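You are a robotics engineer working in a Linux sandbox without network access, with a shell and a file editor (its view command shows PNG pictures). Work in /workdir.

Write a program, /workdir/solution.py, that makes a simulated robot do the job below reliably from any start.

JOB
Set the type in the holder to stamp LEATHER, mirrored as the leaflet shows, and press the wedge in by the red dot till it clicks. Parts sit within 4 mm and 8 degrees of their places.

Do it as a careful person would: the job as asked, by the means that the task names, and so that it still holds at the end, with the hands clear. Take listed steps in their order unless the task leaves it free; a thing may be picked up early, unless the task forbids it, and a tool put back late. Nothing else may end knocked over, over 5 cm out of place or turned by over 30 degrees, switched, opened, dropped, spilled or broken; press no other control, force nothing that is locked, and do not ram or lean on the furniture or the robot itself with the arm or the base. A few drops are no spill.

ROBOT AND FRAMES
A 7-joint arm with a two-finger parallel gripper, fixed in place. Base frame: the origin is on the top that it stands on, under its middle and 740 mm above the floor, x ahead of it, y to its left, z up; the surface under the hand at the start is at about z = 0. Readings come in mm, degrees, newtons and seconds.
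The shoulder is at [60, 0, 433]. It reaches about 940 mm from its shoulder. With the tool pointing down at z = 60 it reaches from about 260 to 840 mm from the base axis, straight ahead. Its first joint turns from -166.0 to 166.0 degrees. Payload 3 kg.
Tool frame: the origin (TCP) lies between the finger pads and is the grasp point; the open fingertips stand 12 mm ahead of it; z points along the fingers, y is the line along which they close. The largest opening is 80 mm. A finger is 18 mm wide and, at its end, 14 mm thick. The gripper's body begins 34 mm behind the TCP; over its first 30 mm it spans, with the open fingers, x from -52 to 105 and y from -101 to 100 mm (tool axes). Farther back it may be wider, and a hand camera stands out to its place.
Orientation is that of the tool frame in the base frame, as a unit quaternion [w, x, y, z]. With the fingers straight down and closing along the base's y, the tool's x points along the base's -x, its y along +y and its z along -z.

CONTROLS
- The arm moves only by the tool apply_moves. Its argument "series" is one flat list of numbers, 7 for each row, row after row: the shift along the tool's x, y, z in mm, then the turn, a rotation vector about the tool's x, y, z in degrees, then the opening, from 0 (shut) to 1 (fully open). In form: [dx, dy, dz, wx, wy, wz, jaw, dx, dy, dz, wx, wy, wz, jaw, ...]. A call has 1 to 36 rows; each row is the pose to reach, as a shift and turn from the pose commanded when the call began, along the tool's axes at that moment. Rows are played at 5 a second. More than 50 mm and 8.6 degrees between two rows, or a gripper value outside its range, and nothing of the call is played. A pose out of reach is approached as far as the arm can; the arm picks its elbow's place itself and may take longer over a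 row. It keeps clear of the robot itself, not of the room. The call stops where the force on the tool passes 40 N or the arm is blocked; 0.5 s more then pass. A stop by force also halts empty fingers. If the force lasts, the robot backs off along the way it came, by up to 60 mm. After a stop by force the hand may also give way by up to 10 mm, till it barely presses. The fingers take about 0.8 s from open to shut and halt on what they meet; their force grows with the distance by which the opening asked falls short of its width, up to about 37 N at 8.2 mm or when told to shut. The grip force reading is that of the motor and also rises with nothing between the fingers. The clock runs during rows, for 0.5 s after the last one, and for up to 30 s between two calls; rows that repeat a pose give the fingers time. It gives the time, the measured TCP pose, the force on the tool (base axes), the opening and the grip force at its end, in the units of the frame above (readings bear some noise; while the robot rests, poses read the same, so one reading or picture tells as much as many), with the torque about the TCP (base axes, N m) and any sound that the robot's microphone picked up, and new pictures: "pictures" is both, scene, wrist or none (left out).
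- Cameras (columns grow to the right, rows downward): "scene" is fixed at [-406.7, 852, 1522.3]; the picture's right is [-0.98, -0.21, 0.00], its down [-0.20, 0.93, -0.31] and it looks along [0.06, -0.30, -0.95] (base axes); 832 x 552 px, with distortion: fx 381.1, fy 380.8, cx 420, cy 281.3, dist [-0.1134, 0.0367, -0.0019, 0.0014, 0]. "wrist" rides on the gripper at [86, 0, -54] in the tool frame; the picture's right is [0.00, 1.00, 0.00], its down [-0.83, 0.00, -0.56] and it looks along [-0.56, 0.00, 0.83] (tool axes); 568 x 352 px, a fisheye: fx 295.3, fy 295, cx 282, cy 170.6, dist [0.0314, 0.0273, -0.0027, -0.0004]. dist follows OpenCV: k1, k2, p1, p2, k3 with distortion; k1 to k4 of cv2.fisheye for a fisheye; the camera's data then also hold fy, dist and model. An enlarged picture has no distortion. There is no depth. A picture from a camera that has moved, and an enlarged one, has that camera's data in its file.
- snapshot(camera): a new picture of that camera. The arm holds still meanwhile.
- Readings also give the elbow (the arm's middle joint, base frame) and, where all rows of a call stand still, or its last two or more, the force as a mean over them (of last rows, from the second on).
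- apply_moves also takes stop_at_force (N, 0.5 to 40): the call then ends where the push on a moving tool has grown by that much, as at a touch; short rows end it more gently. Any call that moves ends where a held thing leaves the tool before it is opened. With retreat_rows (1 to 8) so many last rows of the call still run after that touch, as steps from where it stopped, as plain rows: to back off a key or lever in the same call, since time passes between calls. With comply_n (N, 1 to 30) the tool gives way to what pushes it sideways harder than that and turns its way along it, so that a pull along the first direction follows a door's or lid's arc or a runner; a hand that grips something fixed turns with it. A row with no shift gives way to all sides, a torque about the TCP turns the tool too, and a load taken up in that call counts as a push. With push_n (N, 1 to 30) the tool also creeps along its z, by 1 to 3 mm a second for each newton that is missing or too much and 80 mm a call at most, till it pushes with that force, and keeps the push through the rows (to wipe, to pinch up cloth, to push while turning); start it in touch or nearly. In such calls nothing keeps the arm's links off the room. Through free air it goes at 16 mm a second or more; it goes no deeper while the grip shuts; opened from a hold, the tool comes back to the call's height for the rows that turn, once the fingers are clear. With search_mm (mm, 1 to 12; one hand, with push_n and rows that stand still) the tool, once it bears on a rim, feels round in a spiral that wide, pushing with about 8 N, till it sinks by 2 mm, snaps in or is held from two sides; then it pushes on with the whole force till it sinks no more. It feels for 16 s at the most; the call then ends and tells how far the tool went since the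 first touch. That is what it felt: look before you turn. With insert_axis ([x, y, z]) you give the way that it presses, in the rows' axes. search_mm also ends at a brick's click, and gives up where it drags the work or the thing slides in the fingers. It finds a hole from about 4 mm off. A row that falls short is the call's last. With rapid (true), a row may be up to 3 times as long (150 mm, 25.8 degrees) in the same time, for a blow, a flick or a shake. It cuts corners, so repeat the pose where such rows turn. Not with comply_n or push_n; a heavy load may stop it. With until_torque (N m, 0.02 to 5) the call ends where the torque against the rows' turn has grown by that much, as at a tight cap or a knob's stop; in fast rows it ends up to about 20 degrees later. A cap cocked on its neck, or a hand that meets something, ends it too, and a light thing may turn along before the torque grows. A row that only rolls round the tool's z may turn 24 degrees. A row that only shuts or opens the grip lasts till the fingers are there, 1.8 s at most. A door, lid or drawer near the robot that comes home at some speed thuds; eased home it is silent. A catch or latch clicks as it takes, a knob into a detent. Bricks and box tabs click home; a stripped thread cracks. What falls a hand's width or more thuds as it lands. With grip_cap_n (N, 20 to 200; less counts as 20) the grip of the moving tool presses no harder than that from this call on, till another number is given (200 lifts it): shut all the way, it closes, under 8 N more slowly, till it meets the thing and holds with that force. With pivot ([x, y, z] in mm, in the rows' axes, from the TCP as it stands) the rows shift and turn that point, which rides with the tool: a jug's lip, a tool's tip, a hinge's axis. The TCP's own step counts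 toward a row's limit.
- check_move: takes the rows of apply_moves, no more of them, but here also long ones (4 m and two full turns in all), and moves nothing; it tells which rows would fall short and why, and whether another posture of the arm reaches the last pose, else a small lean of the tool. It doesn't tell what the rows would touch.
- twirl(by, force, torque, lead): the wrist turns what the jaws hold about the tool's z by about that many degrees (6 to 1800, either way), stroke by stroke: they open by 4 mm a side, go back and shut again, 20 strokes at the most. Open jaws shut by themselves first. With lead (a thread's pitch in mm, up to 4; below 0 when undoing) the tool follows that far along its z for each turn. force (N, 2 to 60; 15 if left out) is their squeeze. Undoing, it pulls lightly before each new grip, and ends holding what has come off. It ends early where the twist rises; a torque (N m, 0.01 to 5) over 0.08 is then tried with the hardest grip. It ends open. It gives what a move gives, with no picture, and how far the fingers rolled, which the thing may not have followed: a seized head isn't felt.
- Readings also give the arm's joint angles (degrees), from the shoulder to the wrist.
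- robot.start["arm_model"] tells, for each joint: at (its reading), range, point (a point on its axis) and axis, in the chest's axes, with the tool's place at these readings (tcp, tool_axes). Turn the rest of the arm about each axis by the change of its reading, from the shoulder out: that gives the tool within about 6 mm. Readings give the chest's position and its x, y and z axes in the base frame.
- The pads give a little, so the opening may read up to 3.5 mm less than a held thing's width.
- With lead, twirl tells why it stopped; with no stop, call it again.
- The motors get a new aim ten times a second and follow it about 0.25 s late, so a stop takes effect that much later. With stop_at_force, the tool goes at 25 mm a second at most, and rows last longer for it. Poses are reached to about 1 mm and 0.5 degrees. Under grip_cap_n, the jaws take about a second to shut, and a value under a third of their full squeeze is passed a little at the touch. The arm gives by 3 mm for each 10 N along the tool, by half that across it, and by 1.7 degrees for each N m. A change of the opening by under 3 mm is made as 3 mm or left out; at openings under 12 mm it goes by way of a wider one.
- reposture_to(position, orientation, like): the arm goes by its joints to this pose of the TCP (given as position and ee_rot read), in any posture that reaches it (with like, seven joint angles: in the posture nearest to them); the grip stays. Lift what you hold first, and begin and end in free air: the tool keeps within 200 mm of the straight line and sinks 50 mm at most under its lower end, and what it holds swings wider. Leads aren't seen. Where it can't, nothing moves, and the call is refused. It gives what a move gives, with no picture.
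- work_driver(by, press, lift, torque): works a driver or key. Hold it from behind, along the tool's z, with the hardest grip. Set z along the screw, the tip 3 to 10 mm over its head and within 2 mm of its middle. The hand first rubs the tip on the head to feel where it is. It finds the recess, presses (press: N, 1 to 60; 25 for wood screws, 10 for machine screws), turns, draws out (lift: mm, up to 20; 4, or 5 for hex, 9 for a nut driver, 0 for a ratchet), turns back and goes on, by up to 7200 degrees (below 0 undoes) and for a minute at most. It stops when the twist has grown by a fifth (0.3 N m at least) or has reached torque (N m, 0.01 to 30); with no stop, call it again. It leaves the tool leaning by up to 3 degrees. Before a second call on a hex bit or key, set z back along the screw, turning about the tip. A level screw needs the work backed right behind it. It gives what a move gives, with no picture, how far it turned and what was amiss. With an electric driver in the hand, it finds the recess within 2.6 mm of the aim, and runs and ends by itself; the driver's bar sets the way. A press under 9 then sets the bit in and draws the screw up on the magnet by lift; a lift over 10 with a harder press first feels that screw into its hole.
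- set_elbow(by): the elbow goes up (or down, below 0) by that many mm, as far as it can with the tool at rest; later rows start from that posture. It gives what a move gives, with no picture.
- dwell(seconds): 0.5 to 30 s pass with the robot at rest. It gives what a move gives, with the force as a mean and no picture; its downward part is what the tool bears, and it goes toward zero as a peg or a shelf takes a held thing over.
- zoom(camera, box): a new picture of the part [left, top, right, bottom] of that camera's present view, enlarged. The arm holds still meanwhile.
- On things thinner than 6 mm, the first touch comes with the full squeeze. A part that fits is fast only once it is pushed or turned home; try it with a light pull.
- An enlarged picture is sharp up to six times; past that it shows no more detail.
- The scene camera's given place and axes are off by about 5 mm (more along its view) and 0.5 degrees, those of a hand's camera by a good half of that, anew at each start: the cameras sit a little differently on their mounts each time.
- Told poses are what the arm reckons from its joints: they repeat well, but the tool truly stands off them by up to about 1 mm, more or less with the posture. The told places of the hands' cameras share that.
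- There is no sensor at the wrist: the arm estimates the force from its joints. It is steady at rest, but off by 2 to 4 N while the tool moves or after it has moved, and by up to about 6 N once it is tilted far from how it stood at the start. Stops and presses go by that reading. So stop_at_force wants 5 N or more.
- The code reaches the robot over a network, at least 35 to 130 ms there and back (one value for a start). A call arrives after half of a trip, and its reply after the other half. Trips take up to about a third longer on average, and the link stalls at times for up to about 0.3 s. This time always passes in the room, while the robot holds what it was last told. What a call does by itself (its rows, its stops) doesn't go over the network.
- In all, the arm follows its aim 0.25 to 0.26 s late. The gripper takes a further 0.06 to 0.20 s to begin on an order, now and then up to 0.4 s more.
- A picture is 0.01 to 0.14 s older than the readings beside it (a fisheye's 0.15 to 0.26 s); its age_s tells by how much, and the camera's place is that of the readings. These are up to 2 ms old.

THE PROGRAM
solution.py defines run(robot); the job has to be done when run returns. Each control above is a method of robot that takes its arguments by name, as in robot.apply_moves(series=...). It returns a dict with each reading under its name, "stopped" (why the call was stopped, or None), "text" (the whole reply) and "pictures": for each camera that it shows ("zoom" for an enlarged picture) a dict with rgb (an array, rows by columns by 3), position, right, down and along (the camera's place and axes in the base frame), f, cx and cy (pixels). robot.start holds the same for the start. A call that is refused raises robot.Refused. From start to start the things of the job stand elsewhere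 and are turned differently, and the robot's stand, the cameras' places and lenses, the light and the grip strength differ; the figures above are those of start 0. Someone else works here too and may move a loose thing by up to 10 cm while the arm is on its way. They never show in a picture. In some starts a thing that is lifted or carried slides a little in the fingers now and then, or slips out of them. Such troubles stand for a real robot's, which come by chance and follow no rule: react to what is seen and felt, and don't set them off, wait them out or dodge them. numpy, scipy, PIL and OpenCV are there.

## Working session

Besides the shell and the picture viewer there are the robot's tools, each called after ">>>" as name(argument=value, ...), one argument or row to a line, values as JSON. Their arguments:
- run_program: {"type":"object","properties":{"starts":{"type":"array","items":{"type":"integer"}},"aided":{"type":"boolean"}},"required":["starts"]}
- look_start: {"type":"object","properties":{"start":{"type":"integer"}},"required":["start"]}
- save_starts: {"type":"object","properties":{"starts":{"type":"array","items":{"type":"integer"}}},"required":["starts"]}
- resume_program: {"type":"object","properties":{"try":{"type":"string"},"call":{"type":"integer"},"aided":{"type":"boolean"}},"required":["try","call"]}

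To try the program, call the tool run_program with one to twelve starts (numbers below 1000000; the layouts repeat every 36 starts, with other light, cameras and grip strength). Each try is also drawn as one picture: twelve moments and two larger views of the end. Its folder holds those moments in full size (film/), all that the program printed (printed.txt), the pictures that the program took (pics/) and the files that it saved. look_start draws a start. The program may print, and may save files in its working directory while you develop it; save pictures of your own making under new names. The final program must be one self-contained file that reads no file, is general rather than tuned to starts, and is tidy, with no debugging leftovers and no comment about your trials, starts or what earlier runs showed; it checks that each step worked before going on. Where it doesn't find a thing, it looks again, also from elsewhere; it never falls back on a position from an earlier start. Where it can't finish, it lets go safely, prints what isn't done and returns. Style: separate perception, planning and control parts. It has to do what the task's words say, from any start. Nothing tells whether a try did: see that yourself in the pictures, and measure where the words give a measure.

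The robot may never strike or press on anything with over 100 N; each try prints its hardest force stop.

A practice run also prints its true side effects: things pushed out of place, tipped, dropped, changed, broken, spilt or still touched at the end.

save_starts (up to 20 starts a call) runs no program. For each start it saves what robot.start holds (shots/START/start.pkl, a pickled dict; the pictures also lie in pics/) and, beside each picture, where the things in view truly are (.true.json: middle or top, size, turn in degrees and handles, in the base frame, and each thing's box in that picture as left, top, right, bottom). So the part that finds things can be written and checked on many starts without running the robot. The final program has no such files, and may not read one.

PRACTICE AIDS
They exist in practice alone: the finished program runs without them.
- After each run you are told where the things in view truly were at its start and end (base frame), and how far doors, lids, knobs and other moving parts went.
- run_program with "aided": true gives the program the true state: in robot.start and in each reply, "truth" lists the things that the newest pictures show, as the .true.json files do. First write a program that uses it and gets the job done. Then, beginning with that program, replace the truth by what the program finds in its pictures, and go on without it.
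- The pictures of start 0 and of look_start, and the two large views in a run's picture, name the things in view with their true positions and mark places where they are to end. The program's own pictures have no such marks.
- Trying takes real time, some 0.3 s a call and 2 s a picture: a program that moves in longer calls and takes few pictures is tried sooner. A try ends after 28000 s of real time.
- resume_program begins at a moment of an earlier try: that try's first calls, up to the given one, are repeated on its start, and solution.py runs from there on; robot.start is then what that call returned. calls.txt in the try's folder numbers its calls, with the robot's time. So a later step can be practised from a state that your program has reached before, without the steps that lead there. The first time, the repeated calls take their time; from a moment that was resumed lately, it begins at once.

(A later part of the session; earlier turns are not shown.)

```bash
cd /workdir; cat src/21_plan.py
```

```text
class Boxes:
    """A set of boxes, each given by a frame, two corners in it, and a distance to keep from it."""

    FAR = 25.0

    def __init__(self, boxes):
        frames, low, high, self.margins = (np.array(column, float) for column in zip(*boxes))
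        self.axes = frames[:, :3, :3]
        self.centres = frames[:, :3, 3] + np.einsum("mab,mb->ma", self.axes, (low + high) / 2)
        self.halves = np.abs(high - low) / 2

    def distances(self, points):
        local = np.einsum("mba,...mb->...ma", self.axes, points[..., None, :] - self.centres)
        return np.linalg.norm(np.maximum(np.abs(local) - self.halves, 0), axis=-1) - self.margins

    def clearance(self, others, frames):
        """The room that is left to other boxes when they are put at each of the frames."""
        centres = np.einsum("nab,hb->nha", frames[:, :3, :3], others.centres) + frames[:, None, :3, 3]
        near = self.distances(centres) - np.linalg.norm(others.halves, axis=1)[:, None] < self.FAR
        frame, other, own = np.nonzero(near)
        first = (frames[frame, :3, :3] @ others.axes[other]).transpose(0, 2, 1)
        second = self.axes[own].transpose(0, 2, 1)
        lines = np.concatenate([first, second, np.cross(first[:, :, None], second[:, None]).reshape(-1, 9, 3)], 1)
        lines /= np.linalg.norm(lines, axis=2, keepdims=True) + 1e-6
        gaps = (np.abs(lines @ (centres[frame, other] - self.centres[own])[:, :, None])
                - np.abs(lines @ first.transpose(0, 2, 1)) @ others.halves[other][:, :, None]
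                - np.abs(lines @ second.transpose(0, 2, 1)) @ self.halves[own][:, :, None])
        room = np.full(len(frames), self.FAR)
        np.minimum.at(room, frame, gaps.max(axis=1)[:, 0] - self.margins[own])
        return room


def hand_shape(opening, load=None):
    """The hand, with the part that it holds, in the tool frame."""
    tool, inner = np.eye(4), opening / 2
    boxes = [(tool, (-32, -101, -100), (32, 101, -34), 0), (tool, (-36, -98, -145), (52, 98, -100), 0),
             (tool, (-52, -25, -90), (-32, 25, -44), 0), (HAND_CAMERA, (-10, -15, -26), (10, 15, 0), 0),
             (tool, (30, -8, -122), (100, 8, -70), 0)]
    for side in (-1, 1):
        boxes += [(tool, (-FINGER_HALF, side * inner, -10),
                   (FINGER_HALF, side * (inner + FINGER_THICKNESS), FINGER_TIP), 0),
                  (tool, (-11, side * inner, -34), (11, side * (inner + 26), -10), 0)]
    if load is not None:
        boxes.append((load.pose, *load.bounds, 0))
    return Boxes(boxes)


def tall_things(bench):
    """The boxes of the robot's own stand and, once it is found, of the leaflet."""
    boxes = [(np.eye(4), (60, 0, 100), (60, 0, 480), 94.0), (np.eye(4), *STAND, 2.0)]
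    if bench.leaflet is not None:
        boxes += [(bench.leaflet @ BOARD, (-BOARD_HALF, 0, -100), (BOARD_HALF, BOARD_LENGTH, 0), 10.0),
                  (bench.leaflet, (-BOARD_HALF, 150, 0), (BOARD_HALF, LEAFLET_DEPTH, 265), 10.0)]
    return boxes


def surroundings(bench, without=(), floor=0.0):
    """All that the hand has to keep clear of. Until the leaflet is found, that is all below its top."""
    floor = floor if bench.leaflet is not None else 285
    boxes = [(np.eye(4), (-2000, -2000, -500), (2000, 2000, floor), 2.0), *tall_things(bench)]
    if bench.leaflet is None:
        return Boxes(boxes)
    boxes += [(bench.holder, (*np.negative(PLATE_HALF), 0), (*PLATE_HALF, PLATE_TOP), 2.0),
              (bench.holder, (*np.negative(RAIL_HALF), 0), (*RAIL_HALF, RAIL_TOP), 0.5)]
    boxes += [(part.pose, *part.bounds, 1.5) for part in bench.loose + bench.line if part not in without]
    return Boxes(boxes + walls(bench))


def in_sight(view, point, bench, tool, opening):
    """Whether the hand camera has a free and steep enough sight of a place."""
    way = point - view.eye
    distance = np.linalg.norm(way)
    if not view.covers(view.project(point), 18 * view.focal[0] / distance) or -way[2] < 0.53 * distance:
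        return False
    ray = view.eye + np.arange(40, distance, 4)[:, None] * way / distance
    return (Boxes(tall_things(bench)).distances(ray).min() > -7
            and hand_shape(opening).distances(carry(inverse(tool), ray)).min() > 1500 / distance)


def walls(bench):
    """Walls that shut in the space which the pictures have shown to be free."""
    local = inverse(bench.holder)
    known = np.r_[carry(local, bench.table_points)[:, :2] + np.array([[[-140]], [[140]]]),
                  carry(local, [(60, 0, 0)] * len(bench.table_points))[:, :2] + np.array([[[-170]], [[170]]])]
    low, high = known.min((0, 1)), known.max((0, 1))
    back = carry(local @ bench.leaflet, [(x, LEAFLET_DEPTH + 30, 0) for x in (-BOARD_HALF, BOARD_HALF)])[:, 1]
    low[1], high[1] = (low[1], back.max()) if back[0] > 0 else (back.min(), high[1])
    far = 2000
    return [(bench.holder, corner, opposite, 0.0) for corner, opposite in (
        ((-far, -far, 0), (low[0], far, far)), ((high[0], -far, 0), (far, far, far)),
        ((-far, -far, 0), (far, low[1], far)), ((-far, high[1], 0), (far, far, far)))]


def shortest_way(stops, is_free, most_legs=600):
    """A short row of stops from the first to the second with all its legs free, or None.

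    Legs are tested only when a row needs them; stops with blocked legs are used less and less.
    """
    lengths = 40 + np.linalg.norm(stops[:, None] - stops, axis=2)
    verdicts = {}
    while len(verdicts) < most_legs:
        totals, nexts = dijkstra(lengths, indices=1, return_predecessors=True)
        if totals[0] == np.inf:
            break
        row = [0]
        while row[-1] != 1:
            row.append(nexts[row[-1]])
        for leg in zip(row, row[1:]):
            if leg not in verdicts:
                verdicts[leg] = is_free(*stops[list(leg)])
            if not verdicts[leg]:
                lengths[leg] = lengths[leg[::-1]] = np.inf
                lengths[list(leg)] += 15
                lengths[:, list(leg)] += 15
                break
        else:
            return stops[row]
    return None


@dataclass(eq=False)
class Visit:
    """A tool pose, the pose from which a straight way leads to it, and the arm's posture there."""
    pose: np.ndarray
    entry: np.ndarray
    joints: np.ndarray
    cost: float


@dataclass(eq=False)
class Grasp:
    """How the hand holds a part (the tool in the part's frame), and which of its axes is to end upward.

    Where the hand has to come askew, approach is the tool's pose before the pads turn the part square.
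    """
    hold: np.ndarray
    width: float
    cost: float
    next_up: np.ndarray
    approach: np.ndarray = None

    def __post_init__(self):
        self.approach = self.hold if self.approach is None else self.approach


@dataclass(eq=False)
class Transfer:
    """One carry of a part: into the line, or to another place or side on the table."""
    grasp: Grasp
    opening: float
    pick: Visit
    put: Visit
    into_line: bool
    cost: float


class Planner:
    """Chooses grasps, places, viewpoints and ways that the arm can reach without touching anything."""

    LINE_GRIP = 22.5
    TILTS = (0, 10, -10, 20, -20, 30, -28, -35, 42, 49, 55)
    TILT_RANGE = (-35, 55)
    PLAYS = ((10, 0.0), (6, 0.7))  # how much wider than the part the fingers open, and the cost of that
    REST_YAWS = range(0, 360, 20)
    EXTRA_CARRY = 3.0
    WAY_ROOM = 12.0
    PULL = 60.0

    def __init__(self, chain, bench):
        self.chain, self.bench = chain, bench
        self.failed, self.pardons, self.chance = [], 4, np.random.default_rng(0)

    def pardon(self):
        """Let the poses that have failed be used again, a few times at most; tell whether that changes anything."""
        if not self.failed or not self.pardons:
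            return False
        self.failed, self.pardons = [], self.pardons - 1
        return True

    def _arm_room(self, joints, around):
        room = around.distances(self.chain.balls(joints)) - self.chain.ball_radii[:, None]
        room[:, self.chain.ball_links < 3, 1] = Boxes.FAR
        return np.minimum(room.min((1, 2)), Boxes.FAR)

    def visits(self, poses, entries, opening, without=()):
        """For each pose the easiest visit by the straight way from its entry, or None."""
        poses, entries = np.array(poses).reshape(-1, 4, 4), np.array(entries).reshape(-1, 4, 4)
        around, visits = surroundings(self.bench, without), [None] * len(poses)
        openings, room = np.broadcast_to(opening, len(poses)), np.full(len(poses), Boxes.FAR)
        for width in np.unique(openings):
            for share in (0.0, 0.15, 0.35, 0.6, 1.0):
                live = np.flatnonzero((openings == width) & (room > 0))
                between = poses[live] + share * (entries[live] - poses[live])
                room[live] = np.minimum(room[live], around.clearance(hand_shape(width), between) - 5 * share)
        for failed in self.failed:
            room[(np.abs(poses - failed)[:, :3] < (0.03, 0.03, 0.03, 6.0)).all((1, 2))] = 0
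        for forearm_roll in (0, 70, -70, 130, -130):
            live = np.array([index for index in np.flatnonzero(room > 0) if visits[index] is None], int)
            if not len(live):
                break
            inner, reached = self.chain.solve(poses[live], self.chain.seeds(poses[live], forearm_roll))
            live, inner = live[reached], inner[reached]
            if not len(live):
                continue
            outer, reached = self.chain.solve(entries[live], inner)
            arm_room = np.minimum(self._arm_room(inner, around), self._arm_room(outer, around) - 5)
            slack = np.minimum(np.minimum(inner, outer) - self.chain.low, self.chain.high - np.maximum(inner, outer))
            cost = (np.abs(outer[:, 2]) / 60 + np.abs(outer[:, 4]) / 120 + np.maximum(0, 1 - slack.min(1) / 6)
                    + 1.5 * np.maximum(0, 1 - room[live] / 3) + np.maximum(0, 1 - arm_room / 20)
                    + np.maximum(0, 1 - inner[:, 3] / 35) + np.maximum(0, -inner[:, 1] - 30) / 10)
            for k in np.flatnonzero(reached & (arm_room > 0) & (np.abs(outer - inner).max(1) < 40)):
                visits[live[k]] = Visit(poses[live[k]], entries[live[k]], outer[k], cost[k])
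        return visits

    @staticmethod
    def entry_over(tool):
        """The pose from which the hand comes down on a part, and sees it well."""
        return shift(z=20) @ tool @ shift(z=-45)

    def viewpoint(self, target, joints, yaws, tilts=(0,), distances=(150,), opening=FULL_OPENING):
        """The easiest pose with the camera aimed at the target; earlier choices are preferred."""
        choices = list(itertools.product(enumerate(yaws), enumerate(tilts), enumerate(distances)))
        poses = [tool_pose(target, yaw, tilt) @ shift(*-carry(HAND_CAMERA, (0, 0, distance)))
                 for (_, yaw), (_, tilt), (_, distance) in choices]
        ranked = [(visit.cost + sum(rank for rank, _ in choice) + np.abs(visit.joints - joints).max() / 200, visit)
                  for choice, visit in zip(choices, self.visits(poses, poses, opening)) if visit]
        return min(ranked, key=lambda pair: pair[0], default=(0, None))[1]

    def route(self, joints, visit, opening, load=None):
        """Postures that lead by free ways from these joints to the visit's, or None."""
        hand, around = hand_shape(opening, load), surroundings(self.bench, floor=FACE_HEIGHT)
        ends = np.array([joints, visit.joints])

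        def survey(postures):
            tools = self.chain.tools(postures)
            return tools[:, :3, 3], np.c_[around.clearance(hand, tools), self._arm_room(postures, around)]

        end_places, end_rooms = survey(ends)

        def roomy(postures):
            """Which postures keep well clear; near the two ends they may be as tight as those are."""
            places, rooms = survey(postures)
            allowed = end_rooms + np.linalg.norm(places[:, None] - end_places, axis=2)[..., None] / 10 - 1
            return (rooms >= np.minimum(self.WAY_ROOM, allowed.min(1))).all(1)

        def is_free(first, second):
            way = np.linspace(first, second, int(np.abs(second - first).max() / 1.5) + 3)
            return roomy(way[::7]).all() and roomy(way).all()

        for count in (0, 100, 400):
            stopovers = self._stopovers(ends, count) if count else ends[:0]
            stops = shortest_way(np.r_[ends, stopovers[roomy(stopovers)]] if count else ends, is_free)
            if stops is not None:
                return [stop for leg in zip(stops, stops[1:]) for stop in self._split(*leg)][:-1]
        return None

    def _stopovers(self, ends, count):
        """Postures scattered over the two ends of a way and over the stretch between them."""
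        seeds = ends[0] + np.clip(self.chance.uniform(-1, 2, (count, 1)), 0, 1) * (ends[1] - ends[0])
        rises = 20 + 330 * self.chance.random((count, 1)) ** 2
        targets = self.chain.tools(seeds)
        targets[:, :3, 3] += rises * (UP + self.chance.normal(0, 0.45, (count, 3)) * (1, 1, 0))
        postures, reached = self.chain.solve(targets, seeds, rounds=15)
        return postures[reached]

    def _split(self, first, second):
        """The way by the joints, cut where the tool would stray far from the straight line or sink."""
        places = self.chain.tools(np.linspace(first, second, 9))[:, :3, 3]
        stray = np.linalg.norm(places - np.linspace(places[0], places[-1], 9), axis=1).max()
        if stray < 120 and places[:, 2].min() > places[[0, -1], 2].min() - 35:
            return [second]
        return self._split(first, (first + second) / 2) + self._split((first + second) / 2, second)

    def line_grasps(self, part):
        """Grasps from above by the faces that lie against the rails, with the pads clear of the neighbour."""
        holds = [tool_pose((part.width / 2 - FINGER_HALF - 0.5, 0, self.LINE_GRIP), yaw) for yaw in (0, 180)]
        if part.name in ("H", WEDGE):
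            holds += [turn("z", 180) @ hold for hold in holds]
        return [Grasp(hold, DEPTH, 0.0, UP) for hold in holds]

    def table_grasps(self, part, next_ups):
        """Grasps with which the part can be set on the table with one of these axes of its own upward."""
        up, centre = part.up, np.array([0, 0, part.size[2] / 2])
        grasps = []
        for next_up, across, tilt in itertools.product(next_ups, AXES, self.TILTS):
            if across @ up or across @ next_up:
                continue
            hold = pose(np.c_[np.cross(up, across), across, -up], centre) @ turn("y", tilt)
            next_tilt = np.degrees(np.arctan2(hold[:3, 0] @ next_up, -hold[:3, 2] @ next_up))
            lean = abs(next_tilt - np.clip(next_tilt, *self.TILT_RANGE))
            for axis, angle in ((up, tilt), (next_up, next_tilt)):
                height = (hold[:3, 3] - centre) @ axis + np.abs(axis) @ part.size / 2
                hold[:3, 3] += axis * max(0, np.interp(angle, (-35, 0, 45, 55), (18.5, 16, 18.5, 20)) - height)
            if lean <= 8:
                grasps.append(Grasp(hold, np.abs(across) @ part.size, abs(tilt) / 25 + lean / 5, next_up))
        return grasps

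    def _least_backs(self, part, aims, widths):
        """How far the tool has to stay back from each aim for its fingers to have room, open and shut."""
        around, openings = surroundings(self.bench, [part]), self.opening_for(part, aims, self.PLAYS[-1][0])
        backs = np.full(len(aims), 24.0)
        for step in (10, 5, 2.5, 1.25, 0.6):
            tools, free = aims.copy(), np.ones(len(aims), bool)
            tools[:, :3, 3] -= (backs - step)[:, None] * aims[:, :3, 2]
            for gaps in (widths, openings):
                for gap in np.unique(gaps):
                    live = free & (gaps == gap)
                    free[live] = around.clearance(hand_shape(gap), tools[live]) > 0.2
            backs[free] -= step
        return backs

    def tight_grasps(self, part):
        """Grasps for a part in a tight or odd place, the best first: shallow, off its middle or askew."""
        choices = []
        for across in AXES[AXES @ part.up == 0]:
            line = part.pose[:3, :3] @ across
            lean = round(np.degrees(np.arcsin(line[2])))
            for twist, roll, tilt, slide in itertools.product(
                    (0, 12, -12, 25, -25, 40, -40), {lean, 0, 11, -11}, (0, 20, -20, 36, -35, 50), (0, 4, -4, 8, -8)):
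                aim, square = (shift(*part.centre) @ turn("z", heading(line) - 90 + yaw) @ turn("x", angle)
                               @ turn("y", 180 + tilt) @ shift(slide) for yaw, angle in ((twist, roll), (0, lean)))
                cost = abs(twist) / 8 + abs(roll - lean) / 8 + abs(tilt) / 20 + abs(slide) / 5
                choices.append((aim, inverse(part.pose) @ square, np.abs(across) @ part.size, cost))
        aims, holds, widths, costs = map(np.array, zip(*choices))
        body = np.stack(np.meshgrid(*np.linspace(*part.bounds, 12).T), axis=-1).reshape(-1, 3)
        grasps = []
        for aim, hold, width, cost, back in zip(aims, holds, widths, costs, self._least_backs(part, aims, widths)):
            x, _, z = carry(inverse(hold), body).T
            bite = np.mean((np.abs(x) < FINGER_HALF) & (z + back < FINGER_TIP - 0.5))
            if bite > 0.06:
                grasps.append(Grasp(hold @ shift(z=-back), width, cost + 8 * max(0, 0.5 - bite), part.up,
                                    inverse(part.pose) @ aim @ shift(z=-back)))
        return sorted(grasps, key=lambda grasp: grasp.cost)

    def line_visits(self, part, grasp, index):
        """The visits that put a part so held at its place; the hand rolls a little only where it must."""
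        hold = turn("z", 180) @ grasp.hold if grasp.hold[0, 3] > 0 else grasp.hold
        rolls = range(-12, 13, 2)
        poses = [self.bench.holder @ shift(place_in_line(index), 0, CHANNEL_FLOOR + 4) @ turn("x", roll)
                 @ shift(z=abs(roll) * 0.4 - 4) @ hold for roll in rolls]
        visits = self.visits(poses, [each @ shift(z=-38) for each in poses], grasp.width + 8, [part, *self.bench.line])
        return [replace(visit, cost=visit.cost + abs(roll) / 2) for roll, visit in zip(rolls, visits) if visit]

    def press_visit(self):
        """The visit that sets the shut fingertips on the wedge, clear of the last letter."""
        holds = [tool_pose((-4.0, 0, BODY_HEIGHT + FINGER_TIP), yaw) for yaw in (0, 180)]
        visits = [visit for hold in holds for visit in self.line_visits(None, Grasp(hold, 0.0, 0.0, UP), len(LINE) - 1)]
        return min(visits, key=lambda visit: visit.cost, default=None)

    def free_spots(self, near, without=(), count=7):
        """Roomy places on the known part of the table, each with a cost."""
        bench = self.bench
        spots = grid(bench.holder, 600, 400, 15).reshape(-1, 3)
        edges = ConvexHull(np.array(bench.table_points)[:, :2]).equations
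        spots = spots[(spots[:, :2] @ edges[:, :2].T + edges[:, 2] < -5).all(1)]
        room = surroundings(bench, without).distances(spots + (0, 0, 12))[:, 1:].min(1)
        reach = np.linalg.norm(spots[:, :2] - self.chain.shoulder[:2], axis=1)
        detour = np.linalg.norm(spots - near, axis=1) + np.linalg.norm(spots - bench.holder[:3, 3], axis=1)
        cost = np.maximum(0, 90 - room) / 15 + np.maximum(0, np.abs(reach - 470) - 100) / 30 + detour / 300
        cost[room < 35] = np.inf
        chosen = []
        while len(chosen) < count and cost.min() < np.inf:
            chosen.append((cost.min(), spots[cost.argmin()]))
            cost[np.linalg.norm(spots - chosen[-1][1], axis=1) < 70] = np.inf
        return [(each - chosen[0][0], spot) for each, spot in chosen]

    def rests(self, part, up):
        """Ways for the part to rest at free spots with this axis upward, each with a cost."""
        return [(cost, part.resting(up, *spot[:2], yaw))
                for cost, spot in self.free_spots(part.centre, [part]) for yaw in self.REST_YAWS]

    def table_visits(self, part, grasp, places):
        """The visits that set a part so held down as the places show it; it leans where the hand cannot."""
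        poses = []
        for _, place in places:
            tool = place.pose @ grasp.hold
            tilt = np.degrees(np.arctan2(tool[2, 0], -tool[2, 2]))
            tool = tool @ turn("y", np.clip(tilt, *self.TILT_RANGE) - tilt)
            poses.append(shift(z=-part.moved(tool @ inverse(grasp.hold)).bottom) @ tool)
        visits = self.visits(poses, [self.entry_over(tool) for tool in poses], grasp.width + 10, [part])
        return [replace(visit, cost=visit.cost + cost) for (cost, _), visit in zip(places, visits) if visit]

    @staticmethod
    def opening_for(part, tools, play):
        """How wide the fingers open to pass the part with this much play."""
        return np.ceil(np.ptp(tools[:, :3, 1] @ part.corners.T, axis=1) / 2 - 0.01) * 2 + play

    def picks(self, placings, grasps, part):
        """For each placing of the part, the (grasp, opening, visit) that can be reached, the easiest first."""
        picks, around = [[] for _ in placings], surroundings(self.bench, [part])
        choices = []
        for grasp in grasps:
            poses = np.array([placing.pose for placing in placings]) @ grasp.approach
            for number in np.flatnonzero(around.clearance(hand_shape(grasp.width), poses) > 0):
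                choices += [(number, grasp, self.opening_for(placings[0], poses[:1], play)[0], penalty, poses[number])
                            for play, penalty in self.PLAYS]
        poses = [each[-1] for each in choices]
        visits = self.visits(poses, [self.entry_over(tool) for tool in poses], [each[2] for each in choices], [part])
        for (number, grasp, opening, penalty, _), visit in zip(choices, visits):
            if visit:
                picks[number].append((grasp, opening, replace(visit, cost=visit.cost + grasp.cost + penalty)))
        return [sorted(each, key=lambda pick: pick[2].cost) for each in picks]

    @staticmethod
    def _cheapest(picks, puts, into_line):
        transfers = (Transfer(grasp, opening, pick, put, into_line,
                              pick.cost + put.cost + np.abs(put.joints - pick.joints).max() / 100)
                     for grasp, opening, pick in picks for put in puts.get(grasp, []))
        return min(transfers, key=lambda transfer: transfer.cost, default=None)

    def _onward(self, part, goal):
        """The grasps that bring the part a step nearer to its goal, each with the visits that end the step."""
        if part.upright and isinstance(goal, int):
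            return {grasp: self.line_visits(part, grasp, goal) for grasp in self.line_grasps(part)}
        if part.upright:
            places = [(np.hypot(x, y) / 10 + abs(yaw) / 10, part.moved(goal.pose @ flat_pose(x, y, yaw)))
                      for x, y, yaw in itertools.product((0, -15, 15), (0, -15, 15), (0, -12, 12))]
            return {grasp: self.table_visits(part, grasp, places) for grasp in self.table_grasps(part, [UP])}
        next_ups = [UP] if part.up[2] >= 0 else AXES[AXES[:, 2] == 0]
        places = {tuple(up): self.rests(part, up) for up in next_ups}
        return {grasp: self.table_visits(part, grasp, places[tuple(grasp.next_up)])
                for grasp in self.table_grasps(part, next_ups)}

    def aside(self, part, places=None):
        """The cheapest carry of the part to a free spot, or to one of these places, with the same side upward."""
        places = self.rests(part, part.up) if places is None else places
        grasps = self.tight_grasps(part) if places else []
        for first in range(0, len(grasps), 80):
            picks = self.picks([part], grasps[first:first + 80], part)[0][:10]
            puts = {grasp: self.table_visits(part, grasp, places) for grasp in {pick[0] for pick in picks}}
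            transfer = self._cheapest(picks, puts, False)
            if transfer:
                return transfer
        return None

    def transfer(self, part, goal):
        """The next carry of a part towards its goal: a place in the line, or a part to stand in for."""
        if part.doubtful:
            return self.aside(part)
        puts = {grasp: visits for grasp, visits in self._onward(part, goal).items() if visits}
        direct = self._cheapest(self.picks([part], puts, part)[0], puts, part.upright and isinstance(goal, int))
        least = min((grasp.cost + visit.cost for grasp in puts for visit in puts[grasp]), default=0)
        if direct and direct.cost < least + self.EXTRA_CARRY:
            return direct
        places = self.rests(part, part.up)
        onward = [self._cheapest(picks, puts, False) for picks in self.picks([each for _, each in places], puts, part)]
        dead_ends = np.reshape([step is None for step in onward], (-1, len(self.REST_YAWS))).astype(int)
        risks = 1.5 * (np.roll(dead_ends, 1, axis=1) + np.roll(dead_ends, -1, axis=1)).ravel()
        detour = self.aside(part, [(cost + self.EXTRA_CARRY + step.cost + risk, place)
                                   for (cost, place), step, risk in zip(places, onward, risks)
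                                   if step and max(gap_between(place.pose, part.pose)) > 18])
        return min(filter(None, (direct, detour)), key=lambda transfer: transfer.cost, default=None)

    def pull(self, part, goal):
        """How the shut fingertips can draw a part to where it can be gripped: (visit, way), or None."""
        top = (*part.centre[:2], part.corners[:, 2].max())
        choices = list(itertools.product(range(0, 360, 15), (-35, -20, 20, 35, 50), (0, 5, -5)))
        poses = np.array([tool_pose(top, yaw, tilt) @ shift(np.sign(tilt) * FINGER_HALF, side, -FINGER_TIP)
                          for yaw, tilt, side in choices])
        ways = -self.PULL * poses[:, :3, 2] * (1, 1, 0) / np.linalg.norm(poses[:, :2, 2], axis=1, keepdims=True)
        visits = self.visits(poses, [self.entry_over(tool) for tool in poses], 0.0, [part])
        slides = self.visits(poses, [shift(*way) @ tool for way, tool in zip(ways, poses)], 0.0, [part])
        pulls = [(visit.cost + slide.cost + abs(side) / 10, visit, way)
                 for (_, _, side), visit, slide, way in zip(choices, visits, slides, ways) if visit and slide]
        around = surroundings(self.bench, [part])
        for _, visit, way in sorted(pulls, key=lambda pull: pull[0])[:8]:
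            track = np.linspace(part.centre + way / 4, part.centre + way, 6)
            drawn = part.moved(shift(*way) @ part.pose)
            if around.distances(track)[:, 1:].min() > 10 and self._supposing([part], [drawn]).transfer(drawn, goal):
                return visit, way
        return None

    def _supposing(self, gone, come=()):
        """A planner for the bench as it would be without some loose parts, and with others."""
        planner = copy.copy(self)
        planner.bench = replace(self.bench, loose=[*(part for part in self.bench.loose if part not in gone), *come])
        return planner

    def blockers(self, part, goal):
        """The part's near neighbours, the nearest first, if it could be carried without them."""
        near = sorted((other for other in self.bench.loose if 0 < apart(other, part) < 80),
                      key=lambda other: apart(other, part))
        return near if near and self._supposing(near).transfer(part, goal) else []
```

```bash
cd /workdir; cat src/30_control.py; sed -n 1,260p src/40_job.py
```

```text
# ======================================================================================
# Control
# ======================================================================================

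class Arm:
    """Moves, grip and pictures. A move that does not end as asked raises a Setback."""

    ROW_TURN = 7.0
    MOST_ROWS = 36

    def __init__(self, robot):
        self.robot, self.reading = robot, robot.start
        self.commanded, self.opening = self.pose, FULL_OPENING
        self.held_width, self.clicked, self.at_rest = None, False, True
        self.mount, self.white = np.eye(4), 0.0
        self.first_views = {camera: View(picture) for camera, picture in robot.start["pictures"].items()}
        self.camera_in_tool = inverse(self.pose) @ self.first_views["wrist"].told

    @property
    def pose(self):
        return pose(Rotation.from_quat(np.roll(self.reading["ee_rot"], -1)).as_matrix(), self.reading["position"])

    @property
    def joints(self):
        return np.array(self.reading["joint angles"], float)

    @property
    def width(self):
        return self.reading["gripper_width"]

    def _call(self, control, **arguments):
        try:
            self.reading = getattr(self.robot, control)(**arguments)
        except self.robot.Refused as refusal:
            raise Refusal(f"the robot refused a move: {refusal}") from refusal
        self.at_rest = control == "dwell"
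        heard = [line for line in self.reading["text"].splitlines() if line.startswith("heard")]
        self.clicked |= any("snap" in line or "click" in line for line in heard)
        if self.held_width and (self.width < self.held_width - 8 or "left the tool" in self.reading["text"]):
            self.held_width, self.commanded = None, self.pose
            raise Slipped("the part slipped out of the fingers")
        return self.reading["stopped"]

    def _rows(self, target, step):
        way = to_vector(inverse(self.commanded) @ target)
        count = max(1, np.linalg.norm(way[:3]) / step, np.linalg.norm(way[3:]) / self.ROW_TURN)
        count = min(int(np.ceil(count)), self.MOST_ROWS)
        return [float(value) for row in range(1, count + 1)
                for value in (*way * row / count, self.opening / FULL_OPENING)]

    def move(self, target, step=25.0, touch=None):
        """Go straight to the pose. With touch (N), stop at a contact and tell whether there was one."""
        start = self.commanded
        stopped = self._call("apply_moves", series=self._rows(target, step), **({"stop_at_force": touch} if touch else {}))
        if not stopped and ("out of reach" not in self.reading["text"] or max(gap_between(self.pose, target)) < 2):
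            self.commanded = target
            return False
        self.commanded = self.pose
        if "on the row's line" in self.reading["text"]:
            way = to_vector(inverse(start) @ target)
            gone = to_vector(inverse(start) @ self.pose)[:3] @ way[:3] / max(way[:3] @ way[:3], 1e-6)
            self.commanded = start @ from_vector(way * np.clip(gone, 0, 1))
        if touch and stopped and "force" in stopped:
            return True
        raise self._failure(stopped or "a pose was out of reach")

    @staticmethod
    def _failure(reason):
        return (OutOfReach if "out of reach" in reason or "the robot's body" in reason else Bumped)(reason)

    def swing(self, target, joints):
        """Go by the joints to the pose, in the posture nearest to the given one."""
        orientation = np.roll(Rotation.from_matrix(target[:3, :3]).as_quat(), 1)
        stopped = self._call("reposture_to", position=target[:3, 3].tolist(), orientation=orientation.tolist(),
                             like=joints.tolist())
        self.commanded = self.pose if stopped else target
        if stopped:
            raise self._failure(stopped)

    def set_opening(self, opening):
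        if abs(opening - self.opening) > 0.5:
            self.opening, self.held_width = opening, None
            self._call("apply_moves", series=[0.0] * 6 + [opening / FULL_OPENING] + [0.0] * 6 + [opening / FULL_OPENING])

    def grip(self):
        """Shut the fingers; tell whether something is between them."""
        self.set_opening(0.0)
        self.held_width = self.width if self.width > 8 else None
        return self.held_width is not None

    def settle(self):
        """Wait till the arm is at rest, so that the delayed pictures belong to the pose that is read."""
        if not self.at_rest:
            self._call("dwell", seconds=0.5)

    def _view(self, picture, camera):
        return View(picture, self.mount, self.white) if camera == "wrist" else View(picture)

    def look(self, camera="wrist"):
        self.settle()
        return self._view(self.robot.snapshot(camera=camera)["pictures"][camera], camera)

    def zoom(self, points, camera="wrist"):
        """An enlarged picture of these points, or None if the camera does not face them."""
        self.settle()
        aim = copy.copy(self.first_views[camera])
        if camera == "wrist":
            aim.camera = self.pose @ self.camera_in_tool @ self.mount
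        box = aim.box_around(points)
        return box and self._view(self.robot.zoom(camera=camera, box=box)["pictures"]["zoom"], camera)


# ======================================================================================
# The job
# ======================================================================================

class Scout:
    """Takes the hand camera where it has to look, and keeps what is known of the bench up to date."""

    STATIONS = ((-290, -30), (0, -30), (290, -30))
    FAR_STATIONS = ((-220, 130), (220, 130), (0, 90), (-220, -190), (220, -190), (0, -170), (-430, 0), (430, 0))

    def __init__(self, arm, planner):
        self.arm, self.planner, self.bench = arm, planner, planner.bench
        self.puzzles, self.searches = [], 0

    def _swing(self, joints, target=None):
        """Go by the joints to a posture. A way that the robot refuses is gone in halves, a short one straight."""
        arm = self.arm
        target = self.planner.chain.tools(joints)[0] if target is None else target
        try:
            arm.swing(target, joints)
        except Refusal:
            distance, angle = gap_between(arm.pose, target)
            if distance < 50 and angle < 15:
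                arm.move(target)
            else:
                self._swing((arm.joints + joints) / 2)
                self._swing(joints, target)

    def travel(self, visit, load=None):
        """Go by free ways to the entry of a visit."""
        stops = self.planner.route(self.arm.joints, visit, self.arm.width, load)
        try:
            if stops is None:
                raise Setback("there is no free way")
            for joints in stops:
                self._swing(joints)
            self._swing(visit.joints, visit.entry)
        except Slipped:
            raise
        except Setback:
            self.planner.failed.append(visit.pose)
            raise

    def face(self, target, yaws, tilts, distances):
        """Aim the hand camera at the target from the best pose that works; tell whether one did."""
        for _ in range(3):
            visit = self.planner.viewpoint(target, self.arm.joints, yaws, tilts, distances, self.arm.width)
            if visit is None:
                break
            try:
                self.travel(visit)
                return True
            except Bumped:
                raise
            except Setback:
                continue
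        return False

    def _spot_holder(self, view, camera):
        for candidate in holder_candidates(view):
            close = self.arm.zoom(grid(candidate @ shift(z=PLATE_TOP), 120, 60, 60).reshape(-1, 3), camera)
            holder = close and holder_from_screws(close, find_screws(close, candidate, 18))
            if holder is not None:
                self.bench.holder = holder
                return True
        return False

    def find_holder(self):
        """Look from where the hand stands; then from higher up and nearer to the base, all round."""
        arm, shoulder = self.arm, self.planner.chain.shoulder
        found = any(self._spot_holder(arm.first_views[camera], camera) for camera in ("wrist", "scene"))
        away, facing = arm.pose[:2, 3] - shoulder[:2], heading(-arm.pose[:3, 0])
        for reach, height in ((400, 335), (330, 400)):
            place = (*shoulder[:2] + away * min(1, reach / np.linalg.norm(away)), height)
            arm.move(pose(arm.commanded[:3, :3], place), step=40)
            for yaw in facing + np.array([90, 180, -90, 0]):
                if found:
                    return
                visit, = self.planner.visits(tool_pose(place, yaw), tool_pose(place, yaw), FULL_OPENING)
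                if visit:
                    with contextlib.suppress(Setback):
                        self.travel(visit)
                found = any(self._spot_holder(arm.look(camera), camera) for camera in ("wrist", "scene"))
        if not found:
            raise GiveUp("the holder was not found")

    def find_leaflet(self):
        """Look over the holder at either side of it; the first time, the holder's place is checked on the way."""
        bench, checked = self.bench, self.bench.leaflet is not None
        for along, side in itertools.product((0, -150, 150), (0, 180)):
            frame = bench.holder @ turn("z", side)
            yaws = heading(frame[:3, 0]) + np.array([90, 55, 125, 10, 170])
            if not self.face(carry(frame, (along, 90, 0)), yaws, (0, 12, 25), (480, 420)):
                continue
            view = self.arm.look()
            checked = checked or self._spot_holder(view, "wrist")
            leaflet = find_leaflet(view, bench.holder, side)
            if checked and leaflet is not None:
                bench.leaflet = leaflet
                bench.table_points += [*carry(bench.holder, [(x, y, 0) for x in (-290, 290) for y in (-30, 30)]),
                                       *carry(leaflet, [(-BOARD_HALF, 0, 0), (BOARD_HALF, 0, 0)])]
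                self.arm.white = table_white(view, bench.holder)
                return
        raise GiveUp("the leaflet and the holder were not found together")

    def calibrate(self):
        """Learn how the hand camera sits, and the holder's exact pose, from its screws and its red dot."""
        bench, sightings, red = self.bench, [], np.zeros(2)
        first = heading(bench.holder[:2, 3] - self.planner.chain.shoulder[:2])
        for distance, yaw in itertools.product((200, 260), first + np.array([-90, 0, 90, 180])):
            if distance > 200 and len(sightings) >= 4:
                break
            if self.face(carry(bench.holder, (0, 0, PLATE_TOP)), (yaw, yaw + 25, yaw - 25), (0, 15, -15, 30), (distance,)):
                view = self.arm.zoom(carry(bench.holder, SCREWS * (1.2, 1.5, 1)))
                screws = find_screws(view, bench.holder, 12)
                if holder_from_screws(view, screws) is not None:
                    sightings.append((view, screws))
                red += [dot_area(view, bench.holder @ turn("z", side)) for side in (0, 180)]
        if len(sightings) < 2 or abs(red[0] - red[1]) < 50:
            raise GiveUp("the holder's screws and its red dot could not be seen well enough")
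        self.arm.mount, holder = calibrate(sightings, bench.holder)
        bench.holder = holder @ turn("z", 180 * red.argmax())

    def close_view(self, part):
        return self.arm.zoom(part.centre + box_corners((-18, -18, -12), (18, 18, 12)))

    def scan(self):
        """Forget the loose parts that are gone from what the hand camera now sees, and read the new ones."""
        arm, bench, view = self.arm, self.bench, self.arm.look()

        def seen(part):
            return in_sight(view, part.centre, bench, arm.pose, arm.width)

        bench.loose = earlier = [part for part in bench.loose if not seen(part) or part.measured and shows(view, part)]
        for _ in range(30):
            rough = next(filter(seen, unexplained(view, bench)), None)
            if rough is None:
                break
            shifted = next((part for part in bench.loose if part in earlier and apart(part, rough) < 20), None)
            if shifted:
                bench.swap(shifted, None)
                continue
            close = rough.name != WEDGE and self.close_view(rough)
            part = bench.swap(None, close and identify([close], rough, bench) or rough)
            if part.measured:
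                bench.table_points.append(part.centre)

    def look_over(self, place, side=0):
        """Scan the table round a place from high up."""
        facing = heading(place - self.planner.chain.shoulder) + side
        if self.face((*place[:2], 0), facing + np.array([0, 40, -40, 90, -90, 180]), (15, 30, 0), (380, 300)):
            self.scan()

    def survey(self):
        """Find the loose parts on both sides of the holder and before it."""
        for station in self.STATIONS:
            self.look_over(carry(self.bench.holder, (*station, 0)))

    def search(self, name):
        """Look at one more part of the table for a missing part; in the second round, from another side."""
        stations = self.STATIONS + self.FAR_STATIONS
        side, number = divmod(self.searches, len(stations))
        if side > 1:
            raise GiveUp(f"the {name} was not found")
        self.searches += 1
        self.look_over(carry(self.bench.holder, (*stations[number], 0)), 90 + 180 * side)

    def _doubts(self, part):
        """How often a look at this place has left a doubt."""
        return sum(apart(part, puzzle) < 15 for puzzle in self.puzzles)

    def puzzling(self, part):
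        """Whether it is of no use to examine this part once more."""
        return not part.measured and self._doubts(part) >= 4

    def examine(self, rough):
        """Look at a roughly known part from one side after another, till it is clear what it is and how it lies."""
        bench, views, part = self.bench, [], None
        first = heading(rough.centre - self.planner.chain.shoulder) + 50 * len(self.puzzles)
        for yaw in first + np.array([0, 100, -110, 180, 50, -55]):
            if not self.face(rough.centre, (yaw, yaw + 25, yaw - 25), (0, -15, 15, 30), (160, 220)):
                continue
            if not views:
                self.scan()
                nearest = min(bench.loose, key=lambda other: apart(other, rough), default=None)
                if nearest is None or apart(nearest, rough) > 25:
                    return
                rough = bench.swap(nearest, unmeasured(nearest.name, nearest.centre))
            views += filter(None, [self.close_view(rough)])
            part = identify(views, rough, bench) if len(views) > 1 else None
            if part and not part.doubtful:
                bench.table_points.append(bench.swap(rough, part).centre)
                return
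        self.puzzles.append(rough)
        if part:
            bench.swap(rough, part)

    def check(self, part):
        """The part as it is now seen from close by; if it is not as it was known, it has to be examined anew."""
        bench = self.bench
        self.scan()
        known = min(bench.loose, key=lambda other: apart(other, part), default=None)
        if known is None or apart(known, part) > 12:
            raise Setback(f"the {part.name} is no longer where it was")
        view, others = self.close_view(part), [other for other in bench.loose + bench.line if other is not known]
        seen = view and part.upright and part.name != WEDGE and as_read(view, part, bench)
        hard_to_see = part.doubtful or self._doubts(part) >= 2
        if not seen and known is part and (hard_to_see or view and as_block(view, part, bench, others)):
            seen = part
        if not seen or not same_way(seen, part):
            self.puzzles.append(part)
            bench.swap(known, unmeasured(part.name, known.centre))
            raise Setback(f"the {part.name} does not lie as it did")
        return bench.swap(known, seen)

    def read_line(self):
        """Which places of the line are seen to hold the right part, the right way round."""
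        bench, right = self.bench, set()
        middle, along = carry(bench.holder, (0, 0, RAIL_TOP)), heading(bench.holder[:3, 0])
        for yaws in ((90, -90, 45), (180, 0, 135), (-90, -45, -135)):
            if not self.face(middle, along + np.array(yaws), (25, 15, 0), (230, 300)):
                continue
            view = self.arm.zoom(carry(bench.holder, SCREWS * (1.1, 1.5, 1)))
            holder = holder_by_screws(view, bench.holder)
            for index in set(range(len(LINE))) - right:
                expected = set_part(holder, index)
                part = as_read(view, expected, bench)
                if part and apart(part, expected) < 3.5 and gap_between(part.pose, expected.pose)[1] < 7:
                    right.add(index)
            if right >= set(range(len(bench.line))):
                break
        return right

    def review_holder(self, strict=False):
        """Learn afresh what stands in the line and what else lies on the holder.

        Unless strict, a letter that was set and cannot be read counts as hidden if a later one still stands.
        """
        bench, right = self.bench, self.read_line()
        hidden = range(0 if strict else max(right & set(range(len(bench.line))), default=0))
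        count = next(index for index in itertools.count() if index not in right and index not in hidden)
        bench.line = [set_part(bench.holder, index) for index in range(count)]
        bench.loose = [part for part in bench.loose if all(apart(part, other) > 9 for other in bench.line)]
        self.scan()


class Handler:
    """Picks parts up, sets them down or into the line, and presses the wedge home."""

    def __init__(self, scout):
        self.scout, self.arm, self.planner, self.bench = scout, scout.arm, scout.planner, scout.bench
        self.taken = None

    def carry(self, part, transfer):
        part = self._pick(part, transfer)
        self._deliver(part, transfer.grasp, transfer.put, transfer.into_line)

    def unload(self):
        """Set down at a free spot what a failed transfer has left in the hand."""
        part, grasp = self.taken
```

```bash
cd /workdir; sed -n 260,560p src/40_job.py
```

```text
        part, grasp = self.taken
        puts = self.planner.table_visits(part, grasp, self.planner.rests(part, part.up))
        if not puts:
            raise GiveUp(f"there is no place for the {part.name}")
        self._deliver(part, grasp, min(puts, key=lambda put: put.cost), False)

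    def _deliver(self, part, grasp, put, into_line):
        load = part.moved(inverse(grasp.hold))
        self.scout.travel(put, load)
        (self._insert if into_line else self._set_down)(load, put)

    def _pick(self, part, transfer):
        arm, planner, grasp = self.arm, self.planner, transfer.grasp
        arm.set_opening(transfer.opening)
        self.scout.travel(transfer.pick)
        try:
            part = self.scout.check(part)
        except Setback:
            planner.failed.append(transfer.pick.pose)
            raise
        tool = part.pose @ grasp.approach
        pick, = planner.visits(tool, planner.entry_over(tool), transfer.opening, [part])
        if pick is None:
            raise Setback(f"the way to the {part.name} is no longer free")
        arm.move(pick.entry)
        arm.move(pick.pose, step=5, touch=10)
        gripped = gap_between(arm.pose, pick.pose)[0] < 2.5 and arm.grip()
        if not gripped or (transfer.into_line and not -4 < arm.width - grasp.width < 2.5):
            self.bench.swap(part, unmeasured(part.name, part.centre))
            planner.failed.append(pick.pose)
            arm.set_opening(transfer.opening)
            arm.move(pick.entry)
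            raise Setback(f"the {part.name} was not gripped as planned")
        self.bench.swap(part, None)
        self.taken = part, grasp
        arm.move(pick.entry, step=15)
        return part

    def _let_go(self, entry):
        self.arm.set_opening(self.arm.width + 10)
        self.arm.move(entry, step=12)

    def _set_down(self, load, put):
        arm = self.arm
        if not arm.move(shift(z=8) @ put.pose, step=5, touch=8):
            arm.move(shift(z=-5) @ put.pose, step=1.5, touch=5)
        part = load.moved(put.pose @ load.pose)
        self.bench.swap(None, part if part.upright and part.name in GLYPHS else unmeasured(part.name, part.centre))
        self._let_go(put.entry)

    def pull(self, part, visit, way):
        """Lay the shut fingertips on a part and draw it along the table."""
        arm = self.arm
        arm.set_opening(0.0)
        self.scout.travel(visit)
        self.planner.failed.append(visit.pose)
        part = self.bench.swap(part, unmeasured(part.name, part.centre))
        touched = (arm.move(visit.pose @ shift(z=-10), step=5, touch=8)
                   or arm.move(shift(z=-5) @ visit.pose, step=1, touch=5))
        if not touched or gap_between(arm.pose, visit.pose)[0] > 5:
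            raise Setback(f"the fingertips did not come to rest on the {part.name}")
        self.bench.swap(part, unmeasured(part.name, part.centre + way))
        arm.move(shift(*way - UP) @ arm.pose, step=3, touch=15)
        arm.move(shift(z=30) @ arm.commanded)

    def _sight_insertion(self, load):
        """The holder and the held part as one picture shows them, so that the camera's errors cancel out."""
        arm, bench = self.arm, self.bench
        expected = load.moved(arm.pose @ load.pose)
        along = carry(inverse(bench.holder) @ arm.pose, (10, 0, 0))[0]
        stretch = bench.holder @ shift(np.clip(along, -52, 52), 0, RAIL_TOP)
        view = arm.zoom(np.r_[expected.corners, carry(stretch, box_corners((-16, -25, 0), (16, 25, 0)))])
        held = as_read(view, expected, bench) or as_block(view, expected, bench)
        if held is None:
            raise Setback(f"the {load.name} has shifted in the fingers")
        offset = channel_offset(view, stretch)
        if offset is None:
            offset = (held.centre - expected.centre) @ bench.holder[:3, 1]
        return bench.holder @ shift(y=offset), held

    def _insert(self, load, put):
        """Lower the part into the channel short of its place, slide it up to the line, and check it."""
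        arm, bench, index = self.arm, self.bench, len(self.bench.line)
        holder, held = self._sight_insertion(load)
        planned = carry(inverse(holder) @ put.pose @ inverse(arm.pose) @ held.pose, (0, 0, 4))

        def tool_at(along, across, rise):
            change = (place_in_line(index) + along - planned[0], across - planned[1], rise)
            return shift(*holder[:3, :3] @ change) @ put.pose

        short = -1.0 if load.name == WEDGE else -5.0
        arm.move(tool_at(short, 0, 0) @ shift(z=-36))
        for across in (0, 0.8, -0.8, 1.6, -1.6, 2.4, -2.4):
            if arm.move(tool_at(short, across, 13), step=5, touch=10):
                raise Setback(f"the {load.name} met something over the channel")
            arm.move(tool_at(short, across, -3), step=1.5, touch=8)
            rise = arm.pose[2, 3] - put.pose[2, 3]
            if rise < 4.5:
                break
            arm.move(tool_at(short, across, 13))
        else:
            raise Setback(f"the {load.name} did not go into the channel")
        if load.name != WEDGE:
            arm.move(tool_at(short, across, rise + 1))
            arm.move(tool_at(3.5, across, rise + 1), step=1, touch=6)
        self._let_go(arm.commanded @ shift(z=-38))
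        expected = set_part(holder, index)
        view = self.scout.close_view(expected)
        part = view and as_read(view, expected, bench)
        if part and apart(part, expected) < 3:
            bench.line.append(set_part(bench.holder, index))
        else:
            self.scout.review_holder()

    def press_wedge(self):
        """Press the wedge down with the shut fingertips till it clicks."""
        arm, visit = self.arm, self.planner.press_visit()
        if visit is None:
            raise GiveUp("the wedge cannot be reached for pressing")
        arm.set_opening(0.0)
        self.scout.travel(visit)
        for force in (24, 36):
            if not arm.clicked:
                arm.move(shift(z=8) @ visit.pose, step=5, touch=10)
                arm.move(shift(z=-14) @ visit.pose, step=0.8, touch=force)
        arm.move(visit.entry)
        if not arm.clicked:
            self.bench.swap(None, unmeasured(WEDGE, self.bench.line.pop().centre))
            raise Setback("the wedge did not click")

    def rise(self):
        """Draw back a hand that is low, so that it is clear of what lies about."""
        if self.arm.pose[2, 3] < 75:
            with contextlib.suppress(Bumped, OutOfReach, Refusal):
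                self.arm.move(self.arm.commanded @ shift(z=-45))


class Job:
    """Decides what is to be done next, and recovers from setbacks."""

    MOST_STEPS = 90
    MOST_BUMPS = 4

    def __init__(self, robot):
        self.arm, self.bench = Arm(robot), Bench()
        self.planner = Planner(Chain(robot.start), self.bench)
        self.scout = Scout(self.arm, self.planner)
        self.handler = Handler(self.scout)
        self.homes, self.bumps, self.mishap = {}, 0, None
        self.holder_known, self.letters_read = True, False

    def run(self):
        self.scout.find_holder()
        self.scout.find_leaflet()
        self.scout.calibrate()
        self.scout.survey()
        for _ in range(self.MOST_STEPS):
            try:
                self.handler.rise()
                if not self._step():
                    return
            except Setback as setback:
                print(f"Trying again: {setback}.")
                if isinstance(setback, (Slipped, Bumped)):
                    self._note_mishap(setback)
        raise GiveUp("there were too many setbacks")

    def _step(self):
        """Do the next thing; tell whether there was one."""
        bench, index, clicked = self.bench, len(self.bench.line), self.arm.clicked
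        wanted = LINE[index] if index < len(LINE) else None
        strays = [part for part in bench.loose if bench.ground(part.centre) and not self.scout.puzzling(part)]
        if self.arm.held_width:
            self.handler.unload()
        elif self.mishap:
            self._recover()
        elif not self.holder_known and not clicked:
            self.scout.review_holder()
            self.holder_known, self.letters_read = True, False
        elif strays and not clicked and [(part.name, part.measured) for part in strays] != [(wanted, True)]:
            self._clear_away(sorted(strays, key=lambda part: (part.measured, -part.centre[2])))
        elif wanted in (WEDGE, None) and not self.letters_read and not clicked:
            self.scout.review_holder(strict=True)
            self.letters_read = len(bench.line) >= LINE.index(WEDGE)
        elif wanted and not clicked:
            self._fetch(wanted, index)
        elif not clicked:
            self.handler.press_wedge()
        else:
            home = next(filter(self._vacant, self.homes.values()), None)
            if home is None:
                return self._final_check()
            self._fetch(home.name, home)
        return True

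    def _final_check(self):
        if len(self.scout.read_line()) < len(LINE):
            raise GiveUp("the wedge has clicked, but the line does not read right")
        return False

    def _vacant(self, home):
        """Whether a spare letter that may have been disturbed is no longer about where it stood."""
        return not any(part.name == home.name and part.upright and apart(part, home) < 35
                       and gap_between(part.pose, home.pose)[1] < 22 for part in self.bench.loose)

    def _note_homes(self, parts):
        for part in parts:
            if part.upright and part.name not in (*LINE, UNREAD):
                self.homes.setdefault(part.name, part)

    def _fetch(self, name, goal):
        """Bring a part of this name a step nearer to the goal, or learn more of where it is."""
        alike = [part for part in self.bench.loose[::-1] if (part.name == WEDGE) == (name == WEDGE)]
        named = [part for part in alike if part.measured and part.name == name]
        vague = [part for part in alike if not part.measured and not self.scout.puzzling(part)]
        unread = [part for part in alike if part.measured and part.name == UNREAD]
        if vague and not named:
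            return self.scout.examine(min(vague, key=lambda part: np.linalg.norm(part.centre - self.arm.pose[:3, 3])))
        if not named + unread:
            return self.scout.search(name)
        self.scout.searches = 0
        choices = sorted(named or unread, key=lambda part: (not self.bench.ground(part.centre), not part.upright))
        for part in choices:
            transfer = self.planner.transfer(part, goal)
            if transfer:
                return self._carry(part, transfer)
        return self.planner.pardon() or self._free(choices[0], goal)

    def _free(self, part, goal):
        """Draw a part that cannot be gripped into the open, or else clear its neighbours away."""
        pull = self.planner.pull(part, goal)
        if pull:
            self.handler.pull(part, *pull)
        else:
            self._clear_away(self.planner.blockers(part, goal), part.name)

    def _clear_away(self, parts, name="channel"):
        """Take the first of these parts that can be reached to a free spot."""
        for part in parts:
            if not part.measured and not self.scout.puzzling(part):
                return self.scout.examine(part)
            transfer = part.measured and (not part.upright and self.planner.transfer(part, 0) or self.planner.aside(part))
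            if transfer:
                self._note_homes([part])
                return self._carry(part, transfer)
        if not self.planner.pardon():
            raise GiveUp(f"the {name} cannot be reached")

    def _carry(self, part, transfer):
        if self.bench.ground(part.centre) and self.bench.line:
            self.holder_known = False
        self.handler.carry(part, transfer)

    def _note_mishap(self, setback):
        place, bumped = self.arm.pose[:3, 3], isinstance(setback, Bumped)
        self._note_homes(part for part in self.bench.loose if np.linalg.norm((part.centre - place)[:2]) < 200)
        self.holder_known &= np.linalg.norm((place - self.bench.holder[:3, 3])[:2]) > 220
        self.mishap, self.bumps = (place, bumped), self.bumps + bumped
        if self.bumps > self.MOST_BUMPS:
            raise GiveUp("the arm keeps meeting things that it does not see")

    def _recover(self):
        """After a fall or a bump, look at all that it may have changed."""
        place, bumped = self.mishap
        if bumped:
            self.scout.find_leaflet()
        self.scout.look_over(place)
        self.mishap = None

    def withdraw(self):
        """Set down what is still held, and leave the hand clear of the work."""
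        with contextlib.suppress(Setback):
            if self.arm.held_width:
                while not self.arm.move(shift(z=-60) @ self.arm.commanded, step=4, touch=6):
                    pass
                self.arm.set_opening(self.arm.width + 10)
        with contextlib.suppress(Setback):
            self.handler.rise()

    def left_undone(self):
        tasks = [f"set the {name}" for name in LINE[len(self.bench.line):]]
        tasks += ["press the wedge home"] * (not self.arm.clicked)
        return tasks + [f"put the spare {home.name} back" for home in filter(self._vacant, self.homes.values())]


def run(robot):
    job = Job(robot)
    try:
        job.run()
        print("Done: the line is set for LEATHER, mirrored, and the wedge has clicked.")
    except (GiveUp, Setback) as reason:
        print(f"Not finished: {reason}. Left to do: {', '.join(job.left_undone()) or 'check the line'}.")
    job.withdraw()
```

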